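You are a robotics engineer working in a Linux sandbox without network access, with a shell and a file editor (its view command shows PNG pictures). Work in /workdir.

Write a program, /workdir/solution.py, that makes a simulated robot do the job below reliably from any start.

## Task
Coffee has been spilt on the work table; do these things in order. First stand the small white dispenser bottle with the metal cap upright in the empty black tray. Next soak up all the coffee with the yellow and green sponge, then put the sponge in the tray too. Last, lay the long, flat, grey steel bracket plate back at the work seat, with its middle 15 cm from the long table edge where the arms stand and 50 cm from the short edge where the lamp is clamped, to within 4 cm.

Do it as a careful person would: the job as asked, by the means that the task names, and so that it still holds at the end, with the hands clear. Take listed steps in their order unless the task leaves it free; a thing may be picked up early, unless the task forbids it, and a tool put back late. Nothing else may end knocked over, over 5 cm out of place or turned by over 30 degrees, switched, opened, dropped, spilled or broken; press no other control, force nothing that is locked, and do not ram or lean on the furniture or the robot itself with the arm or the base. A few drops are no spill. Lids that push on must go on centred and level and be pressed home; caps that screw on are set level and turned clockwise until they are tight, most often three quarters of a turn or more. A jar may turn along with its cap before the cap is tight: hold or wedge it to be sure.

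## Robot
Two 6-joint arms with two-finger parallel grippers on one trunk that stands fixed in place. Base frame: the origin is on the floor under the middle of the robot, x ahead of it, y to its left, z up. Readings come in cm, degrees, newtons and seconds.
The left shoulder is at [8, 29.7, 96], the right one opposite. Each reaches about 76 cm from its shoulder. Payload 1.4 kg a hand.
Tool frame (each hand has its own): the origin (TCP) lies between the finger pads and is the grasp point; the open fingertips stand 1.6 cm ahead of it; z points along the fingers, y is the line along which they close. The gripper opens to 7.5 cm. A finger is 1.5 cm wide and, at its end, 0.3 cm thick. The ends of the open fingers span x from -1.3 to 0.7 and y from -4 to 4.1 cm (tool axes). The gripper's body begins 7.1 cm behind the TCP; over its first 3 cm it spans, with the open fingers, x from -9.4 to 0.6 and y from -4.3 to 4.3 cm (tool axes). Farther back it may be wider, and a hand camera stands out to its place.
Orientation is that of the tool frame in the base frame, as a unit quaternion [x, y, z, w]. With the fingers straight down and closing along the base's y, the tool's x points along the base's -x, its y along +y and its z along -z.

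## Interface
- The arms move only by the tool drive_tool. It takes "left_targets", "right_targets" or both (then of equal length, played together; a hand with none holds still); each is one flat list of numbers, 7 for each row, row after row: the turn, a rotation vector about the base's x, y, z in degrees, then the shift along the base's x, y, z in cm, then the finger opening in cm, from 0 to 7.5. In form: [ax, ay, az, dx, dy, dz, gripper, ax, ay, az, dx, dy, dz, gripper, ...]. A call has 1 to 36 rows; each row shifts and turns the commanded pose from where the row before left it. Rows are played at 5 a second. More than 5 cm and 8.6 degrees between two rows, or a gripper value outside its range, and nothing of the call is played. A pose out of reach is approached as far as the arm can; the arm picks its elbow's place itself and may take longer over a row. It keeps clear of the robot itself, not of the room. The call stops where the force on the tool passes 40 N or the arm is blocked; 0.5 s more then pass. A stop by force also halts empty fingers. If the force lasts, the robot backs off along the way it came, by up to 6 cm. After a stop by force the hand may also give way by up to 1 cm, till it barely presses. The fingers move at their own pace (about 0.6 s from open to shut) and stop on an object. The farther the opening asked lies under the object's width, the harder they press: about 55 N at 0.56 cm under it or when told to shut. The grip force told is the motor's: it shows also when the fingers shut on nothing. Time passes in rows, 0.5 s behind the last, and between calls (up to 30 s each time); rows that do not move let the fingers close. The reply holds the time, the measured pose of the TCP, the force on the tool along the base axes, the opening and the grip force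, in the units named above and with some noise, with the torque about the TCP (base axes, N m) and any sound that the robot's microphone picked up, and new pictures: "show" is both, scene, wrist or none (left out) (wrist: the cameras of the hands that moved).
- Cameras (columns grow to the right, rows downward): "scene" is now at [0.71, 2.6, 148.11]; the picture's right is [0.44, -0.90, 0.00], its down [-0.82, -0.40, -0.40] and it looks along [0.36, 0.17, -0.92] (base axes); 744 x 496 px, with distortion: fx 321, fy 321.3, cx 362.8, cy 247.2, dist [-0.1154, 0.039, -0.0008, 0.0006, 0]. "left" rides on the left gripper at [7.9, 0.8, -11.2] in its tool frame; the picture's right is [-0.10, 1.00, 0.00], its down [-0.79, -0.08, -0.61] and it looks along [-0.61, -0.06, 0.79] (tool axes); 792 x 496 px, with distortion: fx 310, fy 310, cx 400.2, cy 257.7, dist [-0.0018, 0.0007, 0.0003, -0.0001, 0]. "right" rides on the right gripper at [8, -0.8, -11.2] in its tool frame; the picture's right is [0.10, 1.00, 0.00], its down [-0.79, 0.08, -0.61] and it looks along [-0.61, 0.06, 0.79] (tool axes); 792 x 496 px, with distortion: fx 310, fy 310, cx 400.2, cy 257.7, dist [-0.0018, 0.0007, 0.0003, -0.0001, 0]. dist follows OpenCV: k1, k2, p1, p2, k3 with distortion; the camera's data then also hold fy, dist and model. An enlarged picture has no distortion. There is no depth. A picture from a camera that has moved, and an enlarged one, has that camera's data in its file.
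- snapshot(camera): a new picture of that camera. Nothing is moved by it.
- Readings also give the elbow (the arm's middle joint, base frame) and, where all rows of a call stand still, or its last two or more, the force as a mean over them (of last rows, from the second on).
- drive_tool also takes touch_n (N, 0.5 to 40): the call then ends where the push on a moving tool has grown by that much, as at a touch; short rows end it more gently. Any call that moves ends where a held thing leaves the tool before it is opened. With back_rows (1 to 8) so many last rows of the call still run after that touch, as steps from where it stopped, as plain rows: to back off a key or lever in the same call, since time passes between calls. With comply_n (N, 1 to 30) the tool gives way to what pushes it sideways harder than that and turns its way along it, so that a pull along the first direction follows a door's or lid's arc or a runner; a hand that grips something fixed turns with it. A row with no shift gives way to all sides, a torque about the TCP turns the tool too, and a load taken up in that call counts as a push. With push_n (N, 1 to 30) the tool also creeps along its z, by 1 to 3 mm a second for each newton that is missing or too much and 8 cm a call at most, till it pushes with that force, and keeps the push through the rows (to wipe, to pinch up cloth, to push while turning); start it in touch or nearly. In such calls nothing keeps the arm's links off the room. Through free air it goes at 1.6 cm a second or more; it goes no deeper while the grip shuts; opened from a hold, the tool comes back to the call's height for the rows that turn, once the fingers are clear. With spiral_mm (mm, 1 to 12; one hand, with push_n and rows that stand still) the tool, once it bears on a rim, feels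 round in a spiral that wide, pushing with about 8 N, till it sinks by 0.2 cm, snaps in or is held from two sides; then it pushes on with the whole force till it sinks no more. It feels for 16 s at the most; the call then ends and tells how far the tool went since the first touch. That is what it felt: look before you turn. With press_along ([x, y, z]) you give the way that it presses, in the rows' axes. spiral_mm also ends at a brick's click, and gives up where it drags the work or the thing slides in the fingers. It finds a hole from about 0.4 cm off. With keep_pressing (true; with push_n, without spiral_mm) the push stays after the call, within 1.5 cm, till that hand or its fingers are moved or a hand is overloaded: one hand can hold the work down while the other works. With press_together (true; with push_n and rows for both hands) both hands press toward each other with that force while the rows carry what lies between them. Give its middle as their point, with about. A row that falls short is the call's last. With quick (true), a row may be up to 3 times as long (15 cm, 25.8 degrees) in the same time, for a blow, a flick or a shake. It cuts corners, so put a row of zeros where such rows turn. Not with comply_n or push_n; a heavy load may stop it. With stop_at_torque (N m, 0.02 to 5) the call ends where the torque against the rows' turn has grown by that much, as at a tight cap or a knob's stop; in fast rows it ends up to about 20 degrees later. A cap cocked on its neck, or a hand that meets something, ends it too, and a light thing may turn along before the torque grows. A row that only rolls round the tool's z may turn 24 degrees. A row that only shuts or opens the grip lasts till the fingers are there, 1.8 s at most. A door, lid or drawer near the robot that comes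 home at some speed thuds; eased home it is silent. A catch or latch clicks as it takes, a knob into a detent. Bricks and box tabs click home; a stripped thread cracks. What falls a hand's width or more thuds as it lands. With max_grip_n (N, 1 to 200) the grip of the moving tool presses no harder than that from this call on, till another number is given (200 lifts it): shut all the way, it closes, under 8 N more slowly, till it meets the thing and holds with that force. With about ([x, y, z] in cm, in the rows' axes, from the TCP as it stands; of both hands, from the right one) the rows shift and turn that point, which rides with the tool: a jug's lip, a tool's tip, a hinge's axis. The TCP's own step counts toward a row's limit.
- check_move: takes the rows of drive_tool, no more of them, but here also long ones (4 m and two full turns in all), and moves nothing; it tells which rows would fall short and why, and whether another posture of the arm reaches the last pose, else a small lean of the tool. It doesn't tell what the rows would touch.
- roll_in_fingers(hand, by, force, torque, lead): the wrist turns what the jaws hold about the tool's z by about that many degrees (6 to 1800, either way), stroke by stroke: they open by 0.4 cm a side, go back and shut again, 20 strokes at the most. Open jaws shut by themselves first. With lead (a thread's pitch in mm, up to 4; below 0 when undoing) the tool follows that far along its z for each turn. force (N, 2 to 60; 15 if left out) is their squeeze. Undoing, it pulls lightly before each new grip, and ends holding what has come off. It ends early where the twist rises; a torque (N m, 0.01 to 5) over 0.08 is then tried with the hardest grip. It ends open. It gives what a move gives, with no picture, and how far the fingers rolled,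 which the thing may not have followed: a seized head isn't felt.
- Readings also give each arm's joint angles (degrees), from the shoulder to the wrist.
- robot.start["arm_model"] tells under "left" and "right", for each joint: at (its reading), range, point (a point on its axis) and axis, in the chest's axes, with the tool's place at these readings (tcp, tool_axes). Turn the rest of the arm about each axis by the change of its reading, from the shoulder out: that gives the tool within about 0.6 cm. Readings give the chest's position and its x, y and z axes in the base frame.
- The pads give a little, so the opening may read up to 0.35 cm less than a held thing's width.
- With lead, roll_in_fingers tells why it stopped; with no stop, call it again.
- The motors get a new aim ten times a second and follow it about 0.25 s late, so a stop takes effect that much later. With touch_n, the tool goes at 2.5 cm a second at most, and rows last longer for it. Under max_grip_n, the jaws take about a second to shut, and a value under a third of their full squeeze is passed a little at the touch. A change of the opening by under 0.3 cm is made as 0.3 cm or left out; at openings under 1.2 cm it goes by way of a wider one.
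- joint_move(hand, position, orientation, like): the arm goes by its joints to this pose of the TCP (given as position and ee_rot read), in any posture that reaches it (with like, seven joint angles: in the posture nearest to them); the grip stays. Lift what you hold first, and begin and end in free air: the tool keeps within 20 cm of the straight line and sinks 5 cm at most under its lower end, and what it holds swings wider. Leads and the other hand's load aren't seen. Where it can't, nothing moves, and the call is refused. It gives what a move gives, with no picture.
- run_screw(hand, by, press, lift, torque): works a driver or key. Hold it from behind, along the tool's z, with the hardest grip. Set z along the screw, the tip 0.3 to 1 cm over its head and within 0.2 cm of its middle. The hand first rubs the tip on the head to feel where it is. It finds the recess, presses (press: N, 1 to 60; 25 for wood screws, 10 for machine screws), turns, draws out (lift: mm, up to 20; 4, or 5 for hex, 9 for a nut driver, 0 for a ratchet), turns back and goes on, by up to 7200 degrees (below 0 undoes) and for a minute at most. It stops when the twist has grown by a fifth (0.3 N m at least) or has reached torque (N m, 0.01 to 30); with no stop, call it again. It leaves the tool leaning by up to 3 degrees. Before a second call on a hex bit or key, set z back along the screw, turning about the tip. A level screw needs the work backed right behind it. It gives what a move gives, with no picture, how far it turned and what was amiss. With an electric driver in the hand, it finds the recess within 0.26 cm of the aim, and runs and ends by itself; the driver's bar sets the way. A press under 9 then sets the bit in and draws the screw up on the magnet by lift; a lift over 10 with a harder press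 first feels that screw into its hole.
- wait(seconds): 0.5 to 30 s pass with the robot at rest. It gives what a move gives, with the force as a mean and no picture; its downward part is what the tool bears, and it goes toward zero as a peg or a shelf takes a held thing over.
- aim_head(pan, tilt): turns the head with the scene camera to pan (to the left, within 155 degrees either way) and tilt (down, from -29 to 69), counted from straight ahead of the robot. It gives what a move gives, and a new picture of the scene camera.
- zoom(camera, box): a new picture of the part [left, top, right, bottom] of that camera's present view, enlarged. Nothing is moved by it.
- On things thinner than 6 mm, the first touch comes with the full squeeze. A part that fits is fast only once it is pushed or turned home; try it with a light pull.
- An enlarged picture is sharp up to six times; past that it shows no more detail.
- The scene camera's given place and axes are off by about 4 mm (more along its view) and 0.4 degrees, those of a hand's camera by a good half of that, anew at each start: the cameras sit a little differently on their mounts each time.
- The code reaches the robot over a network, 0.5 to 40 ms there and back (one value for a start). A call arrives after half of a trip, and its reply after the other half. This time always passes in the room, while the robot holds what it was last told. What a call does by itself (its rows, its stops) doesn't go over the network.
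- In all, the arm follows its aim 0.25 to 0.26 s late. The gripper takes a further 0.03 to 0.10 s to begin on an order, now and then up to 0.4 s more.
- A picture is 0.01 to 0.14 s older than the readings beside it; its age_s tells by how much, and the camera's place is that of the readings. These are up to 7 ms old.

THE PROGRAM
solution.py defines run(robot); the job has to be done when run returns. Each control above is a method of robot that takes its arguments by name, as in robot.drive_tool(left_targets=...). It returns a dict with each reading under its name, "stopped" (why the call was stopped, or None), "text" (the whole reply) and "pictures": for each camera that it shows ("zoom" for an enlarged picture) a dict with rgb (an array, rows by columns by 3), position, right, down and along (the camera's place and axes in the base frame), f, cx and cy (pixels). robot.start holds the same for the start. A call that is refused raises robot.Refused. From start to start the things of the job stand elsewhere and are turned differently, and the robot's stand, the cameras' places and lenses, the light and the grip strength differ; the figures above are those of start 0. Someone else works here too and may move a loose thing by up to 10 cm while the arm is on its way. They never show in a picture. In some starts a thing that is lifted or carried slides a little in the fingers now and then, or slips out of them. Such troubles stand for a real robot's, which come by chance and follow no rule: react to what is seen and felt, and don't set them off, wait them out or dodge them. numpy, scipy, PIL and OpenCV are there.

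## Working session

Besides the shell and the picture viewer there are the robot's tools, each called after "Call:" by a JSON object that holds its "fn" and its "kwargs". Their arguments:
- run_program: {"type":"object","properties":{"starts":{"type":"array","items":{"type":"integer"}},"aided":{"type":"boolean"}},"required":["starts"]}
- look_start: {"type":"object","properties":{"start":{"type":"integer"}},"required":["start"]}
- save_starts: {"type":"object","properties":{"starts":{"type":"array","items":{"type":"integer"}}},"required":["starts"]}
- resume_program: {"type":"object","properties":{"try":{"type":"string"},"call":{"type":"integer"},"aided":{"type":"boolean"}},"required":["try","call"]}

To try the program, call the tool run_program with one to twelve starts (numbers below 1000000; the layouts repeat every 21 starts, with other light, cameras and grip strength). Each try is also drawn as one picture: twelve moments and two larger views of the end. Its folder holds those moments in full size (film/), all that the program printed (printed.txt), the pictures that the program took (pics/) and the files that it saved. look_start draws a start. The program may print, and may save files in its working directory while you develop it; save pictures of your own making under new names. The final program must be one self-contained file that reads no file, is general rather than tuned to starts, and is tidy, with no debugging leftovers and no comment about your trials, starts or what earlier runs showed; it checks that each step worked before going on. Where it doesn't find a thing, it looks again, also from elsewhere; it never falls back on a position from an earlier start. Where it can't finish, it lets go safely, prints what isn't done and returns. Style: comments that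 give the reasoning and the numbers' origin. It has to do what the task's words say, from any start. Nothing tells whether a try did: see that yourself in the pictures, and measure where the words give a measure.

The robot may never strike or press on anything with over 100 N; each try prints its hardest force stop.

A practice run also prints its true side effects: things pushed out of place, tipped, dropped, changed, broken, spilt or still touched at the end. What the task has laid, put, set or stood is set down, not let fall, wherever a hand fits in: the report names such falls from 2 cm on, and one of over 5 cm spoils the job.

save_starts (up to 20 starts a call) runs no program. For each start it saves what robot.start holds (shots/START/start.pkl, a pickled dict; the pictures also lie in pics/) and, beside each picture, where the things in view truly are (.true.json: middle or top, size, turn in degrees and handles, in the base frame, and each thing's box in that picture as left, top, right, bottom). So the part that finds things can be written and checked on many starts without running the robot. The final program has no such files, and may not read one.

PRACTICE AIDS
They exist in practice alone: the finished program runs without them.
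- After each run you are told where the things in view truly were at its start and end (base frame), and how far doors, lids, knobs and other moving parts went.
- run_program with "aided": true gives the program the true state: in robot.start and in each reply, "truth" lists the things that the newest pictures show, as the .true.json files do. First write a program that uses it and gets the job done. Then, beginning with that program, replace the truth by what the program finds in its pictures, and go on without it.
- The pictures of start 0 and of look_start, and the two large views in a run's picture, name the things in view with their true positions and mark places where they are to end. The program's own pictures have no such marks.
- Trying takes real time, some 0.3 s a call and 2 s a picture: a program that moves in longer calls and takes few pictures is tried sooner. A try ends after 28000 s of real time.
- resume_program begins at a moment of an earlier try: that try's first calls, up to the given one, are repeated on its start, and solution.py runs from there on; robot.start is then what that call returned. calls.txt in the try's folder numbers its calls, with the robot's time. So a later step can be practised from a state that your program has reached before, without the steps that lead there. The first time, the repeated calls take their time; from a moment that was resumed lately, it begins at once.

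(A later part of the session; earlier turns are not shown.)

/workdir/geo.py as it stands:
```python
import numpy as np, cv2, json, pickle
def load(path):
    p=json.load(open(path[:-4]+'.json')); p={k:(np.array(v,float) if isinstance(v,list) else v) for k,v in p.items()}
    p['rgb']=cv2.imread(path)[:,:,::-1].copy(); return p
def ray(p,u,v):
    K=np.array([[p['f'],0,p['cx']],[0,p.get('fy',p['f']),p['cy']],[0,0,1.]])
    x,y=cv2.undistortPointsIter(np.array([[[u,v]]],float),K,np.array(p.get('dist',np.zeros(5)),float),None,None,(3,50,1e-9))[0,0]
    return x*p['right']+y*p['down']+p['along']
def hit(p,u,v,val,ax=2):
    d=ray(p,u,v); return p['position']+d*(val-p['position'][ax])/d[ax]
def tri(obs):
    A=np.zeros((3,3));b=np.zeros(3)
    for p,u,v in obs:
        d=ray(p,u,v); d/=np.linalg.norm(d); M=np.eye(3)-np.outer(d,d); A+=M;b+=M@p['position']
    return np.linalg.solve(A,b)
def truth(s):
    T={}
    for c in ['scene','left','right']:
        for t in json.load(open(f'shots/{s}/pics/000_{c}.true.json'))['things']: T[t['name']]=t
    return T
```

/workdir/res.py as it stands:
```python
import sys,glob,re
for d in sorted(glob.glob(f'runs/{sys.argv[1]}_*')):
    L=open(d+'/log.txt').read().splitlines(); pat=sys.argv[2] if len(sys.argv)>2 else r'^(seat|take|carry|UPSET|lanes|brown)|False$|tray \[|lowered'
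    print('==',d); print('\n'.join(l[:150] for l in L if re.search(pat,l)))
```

Call:
{"fn": "run_program", "kwargs": {"starts": [343,364,327,328,329,330,331,332,333,334,335,341]}}

```text
start 343: the program ran to its end; ended at 484 s after 483 calls; force stops 0; side effects: none; picture: runs/035_start343/film.png
truly, at the start (base frame, cm): alcohol dispenser middle [46.9, -26.9, 79.6], turned 6.0 degrees; parts tray top [53.7, -4.5, 75.4], turned 97.0 degrees; sponge middle [38.8, 18.5, 76.6]; steel bracket middle [36.5, -6.0, 75.1], turned -148.0 degrees; stained table front top [25.0, 7.0, 75.0], turned -90.0 degrees; lamp switch middle [42.5, -33.6, 78.2], turned to 12.0 degrees (shut -12.0, open 12.0); pliers middle [29.9, 37.8, 75.8], turned -178.0 degrees; black parts tray middle [53.7, -4.5, 76.1], turned 97.0 degrees; insulating tape middle [69.2, 12.0, 75.9], turned -90.0 degrees; keyboard flat lead middle [31.7, 49.6, 77.7], turned to -0.1 degrees (shut -25.0, open 150.0); keyboard flat lead end middle [37.0, 51.4, 78.3], turned to -0.0 degrees (shut -25.0, open 150.0); torch middle [71.2, 0.0, 77.2], turned -90.0 degrees; small screwdriver middle [56.1, 50.5, 76.7], turned 84.0 degrees
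truly, at the end (base frame, cm): alcohol dispenser middle [51.9, -11.5, 80.0], turned 9.0 degrees; parts tray top [53.7, -4.5, 75.4], turned 97.0 degrees; sponge middle [53.7, 0.1, 77.0]; steel bracket middle [29.6, 9.6, 75.1], turned -129.0 degrees; stained table front top [25.0, 7.0, 75.0], turned -90.0 degrees; big flat screwdriver middle [31.3, 66.0, 77.0], turned 65.0 degrees; keyboard flat lead end middle [37.0, 51.4, 78.3], turned to -0.0 degrees (shut -25.0, open 150.0); new laptop keyboard middle [35.2, 64.3, 75.6], turned -90.0 degrees; keyboard flat lead middle [31.7, 49.6, 77.7], turned to -0.1 degrees (shut -25.0, open 150.0); laptop top case middle [32.1, 64.0, 75.6], turned -90.0 degrees; silicone repair mat middle [40.7, 63.3, 75.4], turned -90.0 degrees; steel pry tool middle [45.4, 60.6, 75.4], turned -92.0 degrees; black plastic strip middle [47.2, 66.8, 75.7], turned -106.0 degrees; plastic chip middle [49.5, 61.6, 75.3], turned -82.0 degrees; tweezers arm middle [52.0, 55.4, 76.1], turned to -0.0 degrees (shut 0.0, open 3.0); steel tweezers middle [52.0, 54.9, 75.6], turned -94.0 degrees
truly, parts that move: lamp switch turns from -12 (shut) to 12 (open) degrees: 12 at the start, 12 to 12 on the way, 12 at the end; keyboard flat lead turns from -25 (shut) to 150 (open) degrees: -0.1 at the start, -0.1 to -0.1 on the way, -0.1 at the end; keyboard flat lead end turns from -25 (shut) to 150 (open) degrees: -0 at the start, -0 to -0 on the way, -0 at the end; tweezers arm turns from 0 (shut) to 3 (open) degrees: -0 at the start, -0 to -0 on the way, -0 at the end; kitchen scale tare button slides from 0 (shut) to 2 (open) mm: -0 at the start, -0 to -0 on the way, -0 at the end
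Beginning the step again: the right hand has lost its hold
The job is done.

start 364: the program ran to its end; ended at 523 s after 465 calls; force stops 0; side effects: none; picture: runs/035_start364/film.png
truly, at the start (base frame, cm): alcohol dispenser middle [46.9, -26.9, 79.6], turned 6.0 degrees; parts tray top [53.7, -4.5, 75.4], turned 97.0 degrees; sponge middle [38.8, 18.5, 76.6]; steel bracket middle [36.5, -6.0, 75.1], turned -148.0 degrees; stained table front top [25.0, 7.0, 75.0], turned -90.0 degrees; lamp switch middle [42.5, -33.6, 78.2], turned to 12.0 degrees (shut -12.0, open 12.0); pliers middle [29.9, 37.8, 75.8], turned -178.0 degrees; black parts tray middle [53.7, -4.5, 76.1], turned 97.0 degrees
truly, at the end (base frame, cm): alcohol dispenser middle [50.0, -0.8, 80.0], turned 101.0 degrees; parts tray top [53.7, -4.5, 75.4], turned 97.0 degrees; sponge middle [54.5, -10.9, 77.0]; steel bracket middle [30.3, 9.2, 75.1], turned -129.0 degrees; stained table front top [25.0, 7.0, 75.0], turned -90.0 degrees; keyboard flat lead end middle [37.0, 51.4, 78.3], turned to -0.0 degrees (shut -25.0, open 150.0); big flat screwdriver middle [31.3, 66.0, 77.0], turned 65.0 degrees; keyboard flat lead middle [31.7, 49.6, 77.7], turned to -0.1 degrees (shut -25.0, open 150.0); new laptop keyboard middle [35.2, 64.3, 75.6], turned -90.0 degrees; laptop top case middle [32.1, 64.0, 75.6], turned -90.0 degrees; silicone repair mat middle [40.7, 63.3, 75.4], turned -90.0 degrees; steel pry tool middle [45.4, 60.6, 75.4], turned -92.0 degrees; black plastic strip middle [47.2, 66.8, 75.7], turned -106.0 degrees; tweezers arm middle [52.0, 55.4, 76.1], turned to -0.0 degrees (shut 0.0, open 3.0); steel tweezers middle [52.0, 54.9, 75.6], turned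 -94.0 degrees; grey plastic strip middle [53.2, 65.8, 75.6], turned -97.0 degrees
truly, parts that move: lamp switch turns from -12 (shut) to 12 (open) degrees: 12 at the start, 12 to 12 on the way, 12 at the end; keyboard flat lead turns from -25 (shut) to 150 (open) degrees: -0.1 at the start, -0.1 to -0.1 on the way, -0.1 at the end; tweezers arm turns from 0 (shut) to 3 (open) degrees: -0 at the start, -0 to -0 on the way, -0 at the end; keyboard flat lead end turns from -25 (shut) to 150 (open) degrees: -0 at the start, -0 to -0 on the way, -0 at the end
Beginning the step again: the sponge is no longer where it was
The job is done.

start 327: the program ran to its end; ended at 374 s after 362 calls; force stops 0; side effects: none; picture: runs/035_start327/film.png
truly, at the start (base frame, cm): alcohol dispenser middle [56.9, -20.5, 79.6], turned -22.0 degrees; parts tray top [56.9, 4.2, 75.4], turned 88.0 degrees; sponge middle [43.2, 32.1, 76.6]; steel bracket middle [26.0, -12.4, 75.1], turned -95.0 degrees; stained table front top [30.0, 12.0, 75.0], turned -90.0 degrees; lamp switch middle [47.5, -28.6, 78.2], turned to 12.0 degrees (shut -12.0, open 12.0); pliers middle [34.9, 42.8, 75.8], turned -178.0 degrees; black parts tray middle [56.9, 4.2, 76.1], turned 88.0 degrees; keyboard flat lead middle [36.7, 54.6, 77.7], turned to -0.1 degrees (shut -25.0, open 150.0)
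truly, at the end (base frame, cm): alcohol dispenser middle [54.5, -2.6, 80.0], turned 4.0 degrees; parts tray top [56.9, 4.2, 75.4], turned 88.0 degrees; sponge middle [57.7, 8.9, 77.0]; steel bracket middle [33.8, 14.5, 75.1], turned -94.0 degrees; stained table front top [30.0, 12.0, 75.0], turned -90.0 degrees; keyboard flat lead middle [36.7, 54.6, 77.7], turned to -0.1 degrees (shut -25.0, open 150.0); keyboard flat lead end middle [42.0, 56.4, 78.3], turned to -0.0 degrees (shut -25.0, open 150.0); big flat screwdriver middle [36.3, 71.0, 77.0], turned 65.0 degrees; laptop top case middle [37.1, 69.0, 75.6], turned -90.0 degrees; new laptop keyboard middle [40.2, 69.3, 75.6], turned -90.0 degrees; pliers middle [34.9, 42.8, 75.8], turned -178.0 degrees; silicone repair mat middle [45.7, 68.3, 75.4], turned -90.0 degrees; steel pry tool middle [50.4, 65.6, 75.4], turned -92.0 degrees; black plastic strip middle [52.2, 71.8, 75.7], turned -106.0 degrees; tweezers arm middle [57.0, 60.4, 76.1], turned to -0.0 degrees (shut 0.0, open 3.0); steel tweezers middle [57.0, 59.9, 75.6], turned -94.0 degrees
truly, parts that move: lamp switch turns from -12 (shut) to 12 (open) degrees: 12 at the start, 12 to 12 on the way, 12 at the end; keyboard flat lead turns from -25 (shut) to 150 (open) degrees: -0.1 at the start, -0.1 to -0.1 on the way, -0.1 at the end; keyboard flat lead end turns from -25 (shut) to 150 (open) degrees: -0 at the start, -0 to -0 on the way, -0 at the end; tweezers arm turns from 0 (shut) to 3 (open) degrees: -0 at the start, -0 to -0 on the way, -0 at the end
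Beginning the step again: the bottle is no longer where it was
The job is done.

start 328: the program ran to its end; ended at 393 s after 374 calls; force stops 0; side effects: none; picture: runs/035_start328/film.png
truly, at the start (base frame, cm): alcohol dispenser middle [47.5, -6.4, 79.6], turned -119.0 degrees; parts tray top [49.7, 12.6, 75.4], turned 92.0 degrees; sponge middle [57.4, 32.4, 76.6]; steel bracket middle [28.3, -3.2, 75.1], turned 107.0 degrees; stained table front top [30.0, 12.0, 75.0], turned -90.0 degrees; pliers middle [34.9, 42.8, 75.8], turned -178.0 degrees; keyboard flat lead middle [36.7, 54.7, 77.7], turned to -0.1 degrees (shut -25.0, open 150.0); keyboard flat lead end middle [42.0, 56.5, 78.3], turned to -0.0 degrees (shut -25.0, open 150.0); lamp switch middle [47.5, -28.5, 78.2], turned to 12.0 degrees (shut -12.0, open 12.0); black parts tray middle [49.7, 12.6, 76.1], turned 92.0 degrees; small screwdriver middle [61.1, 55.5, 76.7], turned 84.0 degrees; tweezers arm middle [57.0, 60.4, 76.1], turned to -0.0 degrees (shut 0.0, open 3.0); insulating tape middle [70.0, 25.7, 75.9], turned -90.0 degrees; steel tweezers middle [57.0, 59.9, 75.6], turned -94.0 degrees; big flat screwdriver middle [36.3, 71.0, 77.0], turned 65.0 degrees; steel pry tool middle [50.4, 65.6, 75.4], turned -92.0 degrees
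truly, at the end (base frame, cm): alcohol dispenser middle [49.9, 6.7, 80.0], turned -173.0 degrees; parts tray top [49.7, 12.6, 75.4], turned 92.0 degrees; sponge middle [50.2, 17.6, 77.0]; steel bracket middle [34.5, 14.4, 75.1], turned -10.0 degrees; stained table front top [30.0, 12.0, 75.0], turned -90.0 degrees; keyboard flat lead middle [36.7, 54.7, 77.7], turned to -0.1 degrees (shut -25.0, open 150.0); keyboard flat lead end middle [42.0, 56.5, 78.3], turned to -0.0 degrees (shut -25.0, open 150.0); big flat screwdriver middle [36.3, 71.0, 77.0], turned 65.0 degrees; laptop top case middle [37.1, 69.0, 75.6], turned -90.0 degrees; new laptop keyboard middle [40.2, 69.3, 75.6], turned -90.0 degrees; silicone repair mat middle [45.7, 68.3, 75.4], turned -90.0 degrees; steel pry tool middle [50.4, 65.6, 75.4], turned -92.0 degrees; pliers middle [34.9, 42.8, 75.8], turned -178.0 degrees; black plastic strip middle [52.2, 71.9, 75.7], turned -106.0 degrees; plastic chip middle [54.4, 66.6, 75.3], turned -82.0 degrees; tweezers arm middle [57.0, 60.4, 76.1], turned to -0.0 degrees (shut 0.0, open 3.0)
truly, parts that move: keyboard flat lead turns from -25 (shut) to 150 (open) degrees: -0.1 at the start, -0.1 to -0.1 on the way, -0.1 at the end; keyboard flat lead end turns from -25 (shut) to 150 (open) degrees: -0 at the start, -0 to -0 on the way, -0 at the end; lamp switch turns from -12 (shut) to 12 (open) degrees: 12 at the start, 12 to 12 on the way, 12 at the end; tweezers arm turns from 0 (shut) to 3 (open) degrees: -0 at the start, -0 to -0 on the way, -0 at the end
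The job is done.

start 329: the program ran to its end; ended at 395 s after 404 calls; force stops 0; side effects: none; picture: runs/035_start329/film.png
truly, at the start (base frame, cm): alcohol dispenser middle [61.6, -21.3, 79.6], turned -95.0 degrees; parts tray top [61.8, 14.4, 75.4], turned -85.0 degrees; sponge middle [55.1, 38.1, 76.6]; steel bracket middle [29.7, -23.3, 75.1], turned 115.0 degrees; stained table front top [30.0, 12.0, 75.0], turned -90.0 degrees; lamp switch middle [47.5, -28.6, 78.2], turned to 12.0 degrees (shut -12.0, open 12.0); pliers middle [34.9, 42.8, 75.8], turned -178.0 degrees; black parts tray middle [61.8, 14.4, 76.1], turned -85.0 degrees; keyboard flat lead middle [36.7, 54.6, 77.7], turned to -0.1 degrees (shut -25.0, open 150.0); keyboard flat lead end middle [42.0, 56.4, 78.3], turned to -0.0 degrees (shut -25.0, open 150.0)
truly, at the end (base frame, cm): alcohol dispenser middle [59.0, 7.4, 80.0], turned -70.0 degrees; parts tray top [61.8, 14.4, 75.4], turned -84.0 degrees; sponge middle [62.5, 19.6, 77.0]; steel bracket middle [34.3, 15.0, 75.1], turned 26.0 degrees; stained table front top [30.0, 12.0, 75.0], turned -90.0 degrees; keyboard flat lead middle [36.7, 54.6, 77.7], turned to -0.1 degrees (shut -25.0, open 150.0); keyboard flat lead end middle [42.0, 56.4, 78.3], turned to -0.0 degrees (shut -25.0, open 150.0); big flat screwdriver middle [36.3, 71.0, 77.0], turned 65.0 degrees; laptop top case middle [37.1, 69.0, 75.6], turned -90.0 degrees; new laptop keyboard middle [40.2, 69.3, 75.6], turned -90.0 degrees; pliers middle [34.9, 42.8, 75.8], turned -178.0 degrees; silicone repair mat middle [45.7, 68.3, 75.4], turned -90.0 degrees; steel pry tool middle [50.4, 65.6, 75.4], turned -92.0 degrees; black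 plastic strip middle [52.2, 71.8, 75.7], turned -106.0 degrees; plastic chip middle [54.5, 66.6, 75.3], turned -82.0 degrees; tweezers arm middle [57.0, 60.4, 76.1], turned to -0.0 degrees (shut 0.0, open 3.0)
truly, parts that move: lamp switch turns from -12 (shut) to 12 (open) degrees: 12 at the start, 12 to 12 on the way, 12 at the end; keyboard flat lead turns from -25 (shut) to 150 (open) degrees: -0.1 at the start, -0.1 to -0.1 on the way, -0.1 at the end; keyboard flat lead end turns from -25 (shut) to 150 (open) degrees: -0 at the start, -0 to -0 on the way, -0 at the end; tweezers arm turns from 0 (shut) to 3 (open) degrees: -0 at the start, -0 to -0 on the way, -0 at the end
Beginning the step again: the bottle is no longer where it was
The job is done.

start 330: the program ran to its end; ended at 448 s after 415 calls; force stops 0; side effects: none; picture: runs/035_start330/film.png
truly, at the start (base frame, cm): alcohol dispenser middle [43.3, -13.1, 79.6], turned 13.0 degrees; parts tray top [50.3, 7.4, 75.4], turned -2.0 degrees; sponge middle [37.1, 36.3, 76.6]; steel bracket middle [26.6, -16.8, 75.1], turned -174.0 degrees; stained table front top [30.0, 17.0, 75.0], turned -90.0 degrees; lamp switch middle [47.5, -23.6, 78.2], turned to 12.0 degrees (shut -12.0, open 12.0); black parts tray middle [50.3, 7.4, 76.1], turned -2.0 degrees; pliers middle [34.9, 47.8, 75.8], turned -178.0 degrees
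truly, at the end (base frame, cm): alcohol dispenser middle [55.1, 2.7, 80.0], turned 2.0 degrees; parts tray top [50.4, 7.4, 75.4], turned -3.0 degrees; sponge middle [44.9, 6.8, 77.0]; steel bracket middle [35.0, 20.0, 75.1], turned 170.0 degrees; stained table front top [30.0, 17.0, 75.0], turned -90.0 degrees; keyboard flat lead middle [36.7, 59.6, 77.7], turned to -0.1 degrees (shut -25.0, open 150.0); keyboard flat lead end middle [42.0, 61.4, 78.3], turned to -0.0 degrees (shut -25.0, open 150.0); big flat screwdriver middle [36.3, 76.0, 77.0], turned 65.0 degrees; pliers middle [34.9, 47.8, 75.8], turned -178.0 degrees; laptop top case middle [37.1, 74.0, 75.6], turned -90.0 degrees; new laptop keyboard middle [40.2, 74.3, 75.6], turned -90.0 degrees; steel pry tool middle [50.4, 70.6, 75.4], turned -92.0 degrees; silicone repair mat middle [45.7, 73.3, 75.4], turned -90.0 degrees; tweezers arm middle [57.1, 65.4, 76.1], turned to -0.0 degrees (shut 0.0, open 3.0); steel tweezers middle [57.0, 64.9, 75.6], turned -94.0 degrees; black plastic strip middle [52.2, 76.8, 75.7], turned -106.0 degrees
truly, parts that move: lamp switch turns from -12 (shut) to 12 (open) degrees: 12 at the start, 12 to 12 on the way, 12 at the end; keyboard flat lead end turns from -25 (shut) to 150 (open) degrees: -0 at the start, -0 to -0 on the way, -0 at the end; keyboard flat lead turns from -25 (shut) to 150 (open) degrees: -0.1 at the start, -0.1 to -0.1 on the way, -0.1 at the end; tweezers arm turns from 0 (shut) to 3 (open) degrees: -0 at the start, -0 to -0 on the way, -0 at the end
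Beginning the step again: the bottle is no longer where it was
The job is done.

start 331: the program ran to its end; ended at 405 s after 402 calls; force stops 0; side effects: none; picture: runs/035_start331/film.png
truly, at the start (base frame, cm): alcohol dispenser middle [39.9, -14.1, 79.6], turned 167.0 degrees; parts tray top [53.4, 4.0, 75.4], turned -90.0 degrees; sponge middle [33.8, 30.9, 76.6]; steel bracket middle [29.1, -26.0, 75.1], turned 35.0 degrees; stained table front top [25.0, 12.0, 75.0], turned -90.0 degrees; lamp switch middle [42.5, -28.5, 78.2], turned to 12.0 degrees (shut -12.0, open 12.0); black parts tray middle [53.4, 4.0, 76.1], turned -90.0 degrees; pliers middle [29.9, 42.8, 75.8], turned -178.0 degrees; keyboard flat lead middle [31.7, 54.7, 77.7], turned to -0.1 degrees (shut -25.0, open 150.0)
truly, at the end (base frame, cm): alcohol dispenser middle [51.1, -2.4, 80.0], turned -173.0 degrees; parts tray top [53.4, 4.0, 75.4], turned -90.0 degrees; sponge middle [52.8, 7.0, 77.0]; steel bracket middle [28.0, 13.8, 75.1], turned 39.0 degrees; stained table front top [25.0, 12.0, 75.0], turned -90.0 degrees; keyboard flat lead end middle [37.0, 56.5, 78.3], turned to -0.0 degrees (shut -25.0, open 150.0); big flat screwdriver middle [31.3, 71.0, 77.0], turned 65.0 degrees; keyboard flat lead middle [31.7, 54.7, 77.7], turned to -0.1 degrees (shut -25.0, open 150.0); laptop top case middle [32.1, 69.0, 75.6], turned -90.0 degrees; new laptop keyboard middle [35.2, 69.3, 75.6], turned -90.0 degrees; silicone repair mat middle [40.7, 68.3, 75.4], turned -90.0 degrees; steel pry tool middle [45.4, 65.6, 75.4], turned -92.0 degrees; black plastic strip middle [47.2, 71.9, 75.7], turned -106.0 degrees; plastic chip middle [49.4, 66.6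, 75.3], turned -82.0 degrees; tweezers arm middle [52.0, 60.4, 76.1], turned to -0.0 degrees (shut 0.0, open 3.0); pliers middle [29.9, 42.8, 75.8], turned -178.0 degrees
truly, parts that move: lamp switch turns from -12 (shut) to 12 (open) degrees: 12 at the start, 12 to 12 on the way, 12 at the end; keyboard flat lead turns from -25 (shut) to 150 (open) degrees: -0.1 at the start, -0.1 to -0.1 on the way, -0.1 at the end; keyboard flat lead end turns from -25 (shut) to 150 (open) degrees: -0 at the start, -0 to -0 on the way, -0 at the end; tweezers arm turns from 0 (shut) to 3 (open) degrees: -0 at the start, -0 to -0 on the way, -0 at the end
Beginning the step again: the right hand has lost its hold
The job is done.

start 332: the program ran to its end; ended at 386 s after 360 calls; force stops 0; side effects: none; picture: runs/035_start332/film.png
truly, at the start (base frame, cm): alcohol dispenser middle [51.8, -10.1, 79.6], turned -178.0 degrees; parts tray top [52.0, 7.3, 75.4], turned 171.0 degrees; sponge middle [41.1, 32.1, 76.6]; steel bracket middle [27.7, -0.5, 75.1], turned -38.0 degrees; stained table front top [30.0, 17.0, 75.0], turned -90.0 degrees; lamp switch middle [47.5, -23.6, 78.2], turned to 12.0 degrees (shut -12.0, open 12.0); pliers middle [34.9, 47.8, 75.8], turned -178.0 degrees; black parts tray middle [52.0, 7.3, 76.1], turned 171.0 degrees; keyboard flat lead middle [36.7, 59.6, 77.7], turned to -0.1 degrees (shut -25.0, open 150.0); keyboard flat lead end middle [42.0, 61.4, 78.3], turned to -0.0 degrees (shut -25.0, open 150.0)
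truly, at the end (base frame, cm): alcohol dispenser middle [56.9, 2.7, 80.0], turned -171.0 degrees; parts tray top [52.0, 7.3, 75.4], turned 171.0 degrees; sponge middle [46.7, 8.3, 77.0]; steel bracket middle [33.9, 19.5, 75.1], turned -32.0 degrees; stained table front top [30.0, 17.0, 75.0], turned -90.0 degrees; keyboard flat lead middle [36.7, 59.6, 77.7], turned to -0.1 degrees (shut -25.0, open 150.0); keyboard flat lead end middle [42.0, 61.4, 78.3], turned to -0.0 degrees (shut -25.0, open 150.0); big flat screwdriver middle [36.3, 76.0, 77.0], turned 65.0 degrees; pliers middle [34.9, 47.8, 75.8], turned -178.0 degrees; laptop top case middle [37.1, 74.0, 75.6], turned -90.0 degrees; new laptop keyboard middle [40.2, 74.3, 75.6], turned -90.0 degrees; steel pry tool middle [50.4, 70.6, 75.4], turned -92.0 degrees; silicone repair mat middle [45.7, 73.3, 75.4], turned -90.0 degrees; tweezers arm middle [57.1, 65.4, 76.1], turned to -0.0 degrees (shut 0.0, open 3.0); steel tweezers middle [57.0, 64.9, 75.6], turned -94.0 degrees; plastic chip middle [54.5, 71.6, 75.3], turned -82.0 degrees
truly, parts that move: lamp switch turns from -12 (shut) to 12 (open) degrees: 12 at the start, 12 to 12 on the way, 12 at the end; keyboard flat lead turns from -25 (shut) to 150 (open) degrees: -0.1 at the start, -0.1 to -0.1 on the way, -0.1 at the end; keyboard flat lead end turns from -25 (shut) to 150 (open) degrees: -0 at the start, -0 to -0 on the way, -0 at the end; tweezers arm turns from 0 (shut) to 3 (open) degrees: -0 at the start, -0 to -0 on the way, -0 at the end
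The job is done.

start 333: the program ran to its end; ended at 579 s after 534 calls; force stops 0; side effects: none; picture: runs/035_start333/film.png
truly, at the start (base frame, cm): alcohol dispenser middle [39.0, -1.0, 79.6], turned 175.0 degrees; parts tray top [51.7, 15.1, 75.4], turned -168.0 degrees; sponge middle [49.4, 36.7, 76.6]; steel bracket middle [25.4, 1.0, 75.1], turned -132.0 degrees; stained table front top [30.0, 17.0, 75.0], turned -90.0 degrees; pliers middle [34.9, 47.8, 75.8], turned -178.0 degrees; lamp switch middle [47.5, -23.6, 78.2], turned to 12.0 degrees (shut -12.0, open 12.0); keyboard flat lead middle [36.7, 59.6, 77.7], turned to -0.1 degrees (shut -25.0, open 150.0); keyboard flat lead end middle [42.0, 61.4, 78.3], turned to -0.0 degrees (shut -25.0, open 150.0); black parts tray middle [51.7, 15.1, 76.1], turned -168.0 degrees; small screwdriver middle [61.1, 60.5, 76.7], turned 84.0 degrees; big flat screwdriver middle [36.3, 76.0, 77.0], turned 65.0 degrees; insulating tape middle [70.0, 31.2, 75.9], turned -90.0 degrees; laptop top case middle [37.1, 74.0, 75.6], turned -90.0 degrees; tweezers arm middle [57.1, 65.4, 76.1], turned to -0.0 degrees (shut 0.0, open 3.0); steel tweezers middle [57.0, 64.9, 75.6], turned -94.0 degrees
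truly, at the end (base frame, cm): alcohol dispenser middle [59.8, 15.5, 80.0], turned -81.0 degrees; parts tray top [54.3, 14.8, 75.4], turned -171.0 degrees; sponge middle [49.7, 14.3, 77.0]; steel bracket middle [33.0, 20.6, 75.1], turned -150.0 degrees; stained table front top [30.0, 17.0, 75.0], turned -90.0 degrees; keyboard flat lead middle [36.7, 59.6, 77.7], turned to -0.1 degrees (shut -25.0, open 150.0); keyboard flat lead end middle [42.0, 61.4, 78.3], turned to -0.0 degrees (shut -25.0, open 150.0); big flat screwdriver middle [36.3, 76.0, 77.0], turned 65.0 degrees; pliers middle [34.9, 47.8, 75.8], turned -178.0 degrees; laptop top case middle [37.1, 74.0, 75.6], turned -90.0 degrees; new laptop keyboard middle [40.2, 74.3, 75.6], turned -90.0 degrees; steel pry tool middle [50.4, 70.6, 75.4], turned -92.0 degrees; silicone repair mat middle [45.7, 73.3, 75.4], turned -90.0 degrees; tweezers arm middle [57.1, 65.4, 76.1], turned to -0.0 degrees (shut 0.0, open 3.0); steel tweezers middle [57.0, 64.9, 75.6], turned -94.0 degrees; plastic chip middle [54.5, 71.6, 75.3], turned -82.0 degrees
truly, parts that move: lamp switch turns from -12 (shut) to 12 (open) degrees: 12 at the start, 12 to 12 on the way, 12 at the end; keyboard flat lead turns from -25 (shut) to 150 (open) degrees: -0.1 at the start, -0.1 to -0.1 on the way, -0.1 at the end; keyboard flat lead end turns from -25 (shut) to 150 (open) degrees: -0 at the start, -0 to -0 on the way, -0 at the end; tweezers arm turns from 0 (shut) to 3 (open) degrees: -0 at the start, -0 to -0 on the way, -0 at the end; kitchen scale tare button slides from 0 (shut) to 2 (open) mm: -0 at the start, -0 to -0 on the way, -0 at the end
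The job is done.

start 334: the program ran to its end; ended at 374 s after 380 calls; force stops 0; side effects: none; picture: runs/035_start334/film.png
truly, at the start (base frame, cm): alcohol dispenser middle [52.4, -16.8, 79.6], turned -47.0 degrees; parts tray top [58.7, 1.6, 75.4], turned 93.0 degrees; sponge middle [57.8, 24.9, 76.6]; steel bracket middle [29.7, -17.2, 75.1], turned 21.0 degrees; stained table front top [35.0, 17.0, 75.0], turned -90.0 degrees; pliers middle [39.9, 47.8, 75.8], turned -178.0 degrees; lamp switch middle [52.5, -23.6, 78.2], turned to 12.0 degrees (shut -12.0, open 12.0); black parts tray middle [58.7, 1.6, 76.1], turned 93.0 degrees; keyboard flat lead middle [41.7, 59.6, 77.7], turned to -0.1 degrees (shut -25.0, open 150.0)
truly, at the end (base frame, cm): alcohol dispenser middle [58.8, -4.2, 80.0], turned -88.0 degrees; parts tray top [58.7, 1.6, 75.4], turned 93.0 degrees; sponge middle [59.3, 7.4, 77.0]; steel bracket middle [38.3, 19.7, 75.1], turned 17.0 degrees; stained table front top [35.0, 17.0, 75.0], turned -90.0 degrees; keyboard flat lead middle [41.7, 59.6, 77.7], turned to -0.1 degrees (shut -25.0, open 150.0); keyboard flat lead end middle [47.0, 61.4, 78.3], turned to -0.0 degrees (shut -25.0, open 150.0); big flat screwdriver middle [41.3, 76.0, 77.0], turned 65.0 degrees; pliers middle [39.9, 47.8, 75.8], turned -178.0 degrees; laptop top case middle [42.1, 74.0, 75.6], turned -90.0 degrees; new laptop keyboard middle [45.2, 74.3, 75.6], turned -90.0 degrees; silicone repair mat middle [50.7, 73.3, 75.4], turned -90.0 degrees; steel pry tool middle [55.4, 70.6, 75.4], turned -92.0 degrees; plastic chip middle [59.5, 71.6, 75.3], turned -82.0 degrees; tweezers arm middle [62.1, 65.4, 76.1], turned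 to -0.0 degrees (shut 0.0, open 3.0); black plastic strip middle [57.2, 76.8, 75.7], turned -106.0 degrees
truly, parts that move: lamp switch turns from -12 (shut) to 12 (open) degrees: 12 at the start, 12 to 12 on the way, 12 at the end; keyboard flat lead turns from -25 (shut) to 150 (open) degrees: -0.1 at the start, -0.1 to -0.1 on the way, -0.1 at the end; keyboard flat lead end turns from -25 (shut) to 150 (open) degrees: -0 at the start, -0 to -0 on the way, -0 at the end; tweezers arm turns from 0 (shut) to 3 (open) degrees: -0 at the start, -0 to -0 on the way, -0 at the end
The job is done.

start 335: the program ran to its end; ended at 427 s after 429 calls; force stops 0; side effects: none; picture: runs/035_start335/film.png
truly, at the start (base frame, cm): alcohol dispenser middle [66.3, -8.3, 79.6], turned -18.0 degrees; parts tray top [61.1, 13.9, 75.4], turned 1.0 degrees; sponge middle [39.7, 33.5, 76.6]; steel bracket middle [35.3, -12.6, 75.1], turned 128.0 degrees; stained table front top [35.0, 17.0, 75.0], turned -90.0 degrees; lamp switch middle [52.5, -23.6, 78.2], turned to 12.0 degrees (shut -12.0, open 12.0); black parts tray middle [61.1, 13.9, 76.1], turned 1.0 degrees; pliers middle [39.9, 47.8, 75.8], turned -178.0 degrees
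truly, at the end (base frame, cm): alcohol dispenser middle [66.3, 14.5, 80.0], turned 0.0 degrees; parts tray top [61.1, 13.9, 75.4], turned 1.0 degrees; sponge middle [56.8, 13.8, 77.0]; steel bracket middle [39.9, 19.6, 75.1], turned 142.0 degrees; stained table front top [35.0, 17.0, 75.0], turned -90.0 degrees; keyboard flat lead middle [41.7, 59.6, 77.7], turned to -0.1 degrees (shut -25.0, open 150.0); keyboard flat lead end middle [47.0, 61.4, 78.3], turned to -0.0 degrees (shut -25.0, open 150.0); big flat screwdriver middle [41.3, 76.0, 77.0], turned 65.0 degrees; pliers middle [39.9, 47.8, 75.8], turned -178.0 degrees; laptop top case middle [42.1, 74.0, 75.6], turned -90.0 degrees; new laptop keyboard middle [45.2, 74.3, 75.6], turned -90.0 degrees; silicone repair mat middle [50.7, 73.3, 75.4], turned -90.0 degrees; steel pry tool middle [55.4, 70.6, 75.4], turned -92.0 degrees; tweezers arm middle [62.1, 65.4, 76.1], turned to -0.0 degrees (shut 0.0, open 3.0); black plastic strip middle [57.2, 76.8, 75.7], turned -106.0 degrees; steel tweezers middle [62.0, 64.9, 75.6], turned -94.0 degrees
truly, parts that move: lamp switch turns from -12 (shut) to 12 (open) degrees: 12 at the start, 12 to 12 on the way, 12 at the end; keyboard flat lead end turns from -25 (shut) to 150 (open) degrees: -0 at the start, -0 to -0 on the way, -0 at the end; keyboard flat lead turns from -25 (shut) to 150 (open) degrees: -0.1 at the start, -0.1 to -0.1 on the way, -0.1 at the end; tweezers arm turns from 0 (shut) to 3 (open) degrees: -0 at the start, -0 to -0 on the way, -0 at the end; kitchen scale tare button slides from 0 (shut) to 2 (open) mm: -0 at the start, -0 to -0 on the way, -0 at the end
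The job is done.

start 341: the program ran to its end; ended at 405 s after 376 calls; force stops 0; side effects: none; picture: runs/035_start341/film.png
truly, at the start (base frame, cm): alcohol dispenser middle [54.7, -24.9, 79.6], turned -117.0 degrees; parts tray top [44.3, -3.4, 75.4], turned -159.0 degrees; sponge middle [54.0, 23.7, 76.6]; steel bracket middle [27.4, -22.0, 75.1], turned -89.0 degrees; stained table front top [25.0, 12.0, 75.0], turned -90.0 degrees; lamp switch middle [42.5, -28.6, 78.2], turned to 12.0 degrees (shut -12.0, open 12.0); black parts tray middle [44.3, -3.4, 76.1], turned -159.0 degrees; pliers middle [29.9, 42.8, 75.8], turned -178.0 degrees; insulating tape middle [65.0, 12.2, 75.9], turned -90.0 degrees
truly, at the end (base frame, cm): alcohol dispenser middle [49.4, -2.5, 80.0], turned -69.0 degrees; parts tray top [44.3, -3.4, 75.4], turned -159.0 degrees; sponge middle [39.9, -3.9, 77.0]; steel bracket middle [29.3, 14.5, 75.1], turned -144.0 degrees; stained table front top [25.0, 12.0, 75.0], turned -90.0 degrees; keyboard flat lead end middle [37.0, 56.4, 78.3], turned to -0.0 degrees (shut -25.0, open 150.0); keyboard flat lead middle [31.7, 54.6, 77.7], turned to -0.1 degrees (shut -25.0, open 150.0); big flat screwdriver middle [31.3, 71.0, 77.0], turned 65.0 degrees; new laptop keyboard middle [35.2, 69.3, 75.6], turned -90.0 degrees; laptop top case middle [32.1, 69.0, 75.6], turned -90.0 degrees; silicone repair mat middle [40.7, 68.3, 75.4], turned -90.0 degrees; steel pry tool middle [45.4, 65.6, 75.4], turned -92.0 degrees; plastic chip middle [49.5, 66.6, 75.3], turned -82.0 degrees; black plastic strip middle [47.2, 71.8, 75.7], turned -106.0 degrees; tweezers arm middle [52.0, 60.4, 76.1], turned to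 -0.0 degrees (shut 0.0, open 3.0); steel tweezers middle [52.0, 59.9, 75.6], turned -94.0 degrees
truly, parts that move: lamp switch turns from -12 (shut) to 12 (open) degrees: 12 at the start, 12 to 12 on the way, 12 at the end; keyboard flat lead turns from -25 (shut) to 150 (open) degrees: -0.1 at the start, -0.1 to -0.1 on the way, -0.1 at the end; tweezers arm turns from 0 (shut) to 3 (open) degrees: -0 at the start, -0 to -0 on the way, -0 at the end; keyboard flat lead end turns from -25 (shut) to 150 (open) degrees: -0 at the start, -0 to -0 on the way, -0 at the end
The job is done.
```

```bash
cd /workdir; ls; ls runs 2>/dev/null | tail; cat sm.sh; cat film.py
```

```text
base.py
build.sh
d.py
dev.py
disp1.txt
drop.py
e1.py
e2.py
e3.py
e4.py
ed.py
film.py
fit2.py
fit_self.py
geo.py
lint.py
log.txt
meas.py
mont.py
ovl.py
pics
res.py
rim.py
runs
shots
sights.py
slip.py
sm.sh
solution.py
src
start0
t_b2.py
t_bot.py
t_corner.py
t_dab.py
t_disp.py
t_drop.py
t_exit.py
t_film.py
t_film2.py
t_green.py
t_h2.py
t_h3.py
t_h4.py
t_h5.py
t_h6.py
t_holes.py
t_lean.py
t_lie.py
t_mc.py
t_moved.py
t_plan.py
t_ring.py
t_shape.py
t_sight.py
t_stuck.py
t_tilt.py
t_tip.py
t_tum.py
t_wt.py
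t_wt2.py
tv.py
tv2.py
v
wipeplot.py
x1.py
x2.py
x5.py
035_start329
035_start330
035_start331
035_start332
035_start333
035_start334
035_start335
035_start341
035_start343
035_start364
#!/bin/sh
python3 res.py $1 "${2:-^(take|UPSET|lanes|brown|SHORT|dab)|False$}" | sed 's/^SHORT.*/SHORT/; s/  */ /g' | cut -c1-90 | uniq | awk '{printf "%s | ", $0} END{print ""}' | sed 's/== runs\//\n/g'
"""before/after top views of the spill for each start of a run (raw + tint)"""
import glob,re,sys,numpy as np,cv2
from geo import *
exec(''.join(open(f'src/{f}.py').read() for f in ('p1_head','p2_vision')))
cols=[]
for d in sorted(glob.glob(f'runs/{sys.argv[1]}_*')):
    s=int(d.split('start')[-1]); c=np.array(truth(s%21)['stained table front']['top'])+[1.5,1,0]
    fs=sorted(glob.glob(d+'/pics/*_zoom.png'),key=lambda f:int(re.findall(r'(\d+)_zoom',f)[0]))
    P=[]
    for f in fs:
        j=json.load(open(f[:-4]+'.json'))
        if j['position'][2]>140: P.append((f,{k:(np.array(v,float) if isinstance(v,list) else v) for k,v in j.items()}))
    mid=[f for f,p in P if p['f']>1300 and np.hypot(*(hit(p,372,250,75)-c)[:2])<4.5]
    # the last one before the final surveys' look at the bracket
    nums=[int(re.findall(r'(\d+)_zoom',f)[0]) for f in mid]; allz={int(re.findall(r'(\d+)_zoom',f)[0]) for f in fs}
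    lone=[f for f,n in zip(mid,nums) if n-1 not in allz and n+1 not in allz and n>60]
    X,Y=np.meshgrid(c[0]+np.arange(10,-10,-0.1),c[1]+np.arange(11,-11,-0.1),indexing='ij'); ims=[]
    for f in (P[0][0],(lone or mid)[-1]):
        p=load(f); uv=project(p,np.dstack([X,Y,np.full(X.shape,75.)])).astype(np.float32)
        ims.append(cv2.remap(cv2.GaussianBlur(p['rgb'],(0,0),1.0)[:,:,::-1],uv[...,0],uv[...,1],1))
    L=logs(ims[1],1.0); t=L[...,2]-L[...,0]; t-=np.median(t[ims[1].sum(-1)>0])
    ims.append(cv2.applyColorMap(np.uint8(np.clip((t+0.05)/0.4,0,1)*255),cv2.COLORMAP_INFERNO))
    cv2.putText(ims[0],str(s),(3,16),0,.6,(0,0,255),2); cols.append(np.vstack(ims))
cv2.imwrite('v/a.png',np.hstack(cols))
```

```bash
cd /workdir; ./sm.sh 035; python3 film.py 035
```

```text
035_start327 | take bottle right 55 |  sight -0.13 False | UPSET the bottle is no longer where it was | take bottle right 35 |  sight None False | take sponge left 35 | lanes 27 1.0 90 | brown 0 [] | take bracket left 0 | 
035_start328 | take bottle left 40 | take sponge left 10 | lanes 21 0.996 30 | brown 0 [] | take bracket left 0 | 
035_start329 | take bottle right 55 |  sight -0.34 False | UPSET the bottle is no longer where it was | take bottle right 55 | take sponge left 35 | lanes 27 1.0 -90 | brown 0 [] | take bracket right 0 | 
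035_start330 | take bottle left 40 |  sight -0.25 False | UPSET the bottle is no longer where it was | take bottle right 45 | take sponge left 0 | lanes 27 0.948 -15 | dab 17 [36.8 15.6] [33.8 16.1] -15 1.1 | brown 0 [] | take bracket left 30 | 
035_start331 | take bottle right 35 | take sponge left 0 | lanes 26 1.0 -30 | brown 0 [] | take bracket right 0 | UPSET the right hand has lost its hold | take bracket right 0 | 
035_start332 | take bottle right 45 | take sponge left 0 | lanes 24 0.999 0 | dab 1 [32.9 12.8] [33.4 14.8] 75 2.5 | brown 0 [] | take bracket left 0 | 
035_start333 | take bottle left 35 |  sight None False | take sponge left 10 | lanes 20 0.858 165 | dab 71 [36.2 17.4] [33.2 16.4] -165 0.4 | dab 33 [36.3 21.3] [34.8 23.3] -90 0.6 | dab 2 [36.6 23.6] [36.6 25.1] -90 2.5 | brown 0 [] | take sponge left 20 | take bracket left 0 | 
035_start334 | take bottle right 55 | take sponge left 35 | lanes 27 1.0 -90 | brown 0 [] | take bracket left 30 | 
035_start335 | take bottle left 60 | take sponge left 30 | lanes 25 1.0 90 | brown 0 [] | take sponge left 35 | take bracket right 35 | 
035_start341 | take bottle right 40 | take sponge left 0 | lanes 25 0.997 -45 | brown 0 [] | take bracket right 0 | 
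035_start343 | take bottle right 25 |  sight None False | UPSET the right hand has lost its hold | take bottle right 25 | take sponge left 0 | lanes 25 0.995 120 | dab 3 [21.6 9.3] [23.1 7.8] 135 2.4 | SHORT | brown 0 [] | take sponge left 35 | take bracket right 0 | 
035_start364 | take bottle right 25 | take sponge right 35 |  sight -0.32 False | UPSET the sponge is no longer where it was | take sponge right 35 | lanes 24 0.995 135 | dab 3 [21.5 9. ] [23.5 8.5] 165 2.2 | dab 4 [29. 1.2] [27.5 2.7] 135 2.1 | brown 0 [] | take bracket right 0 | 
```

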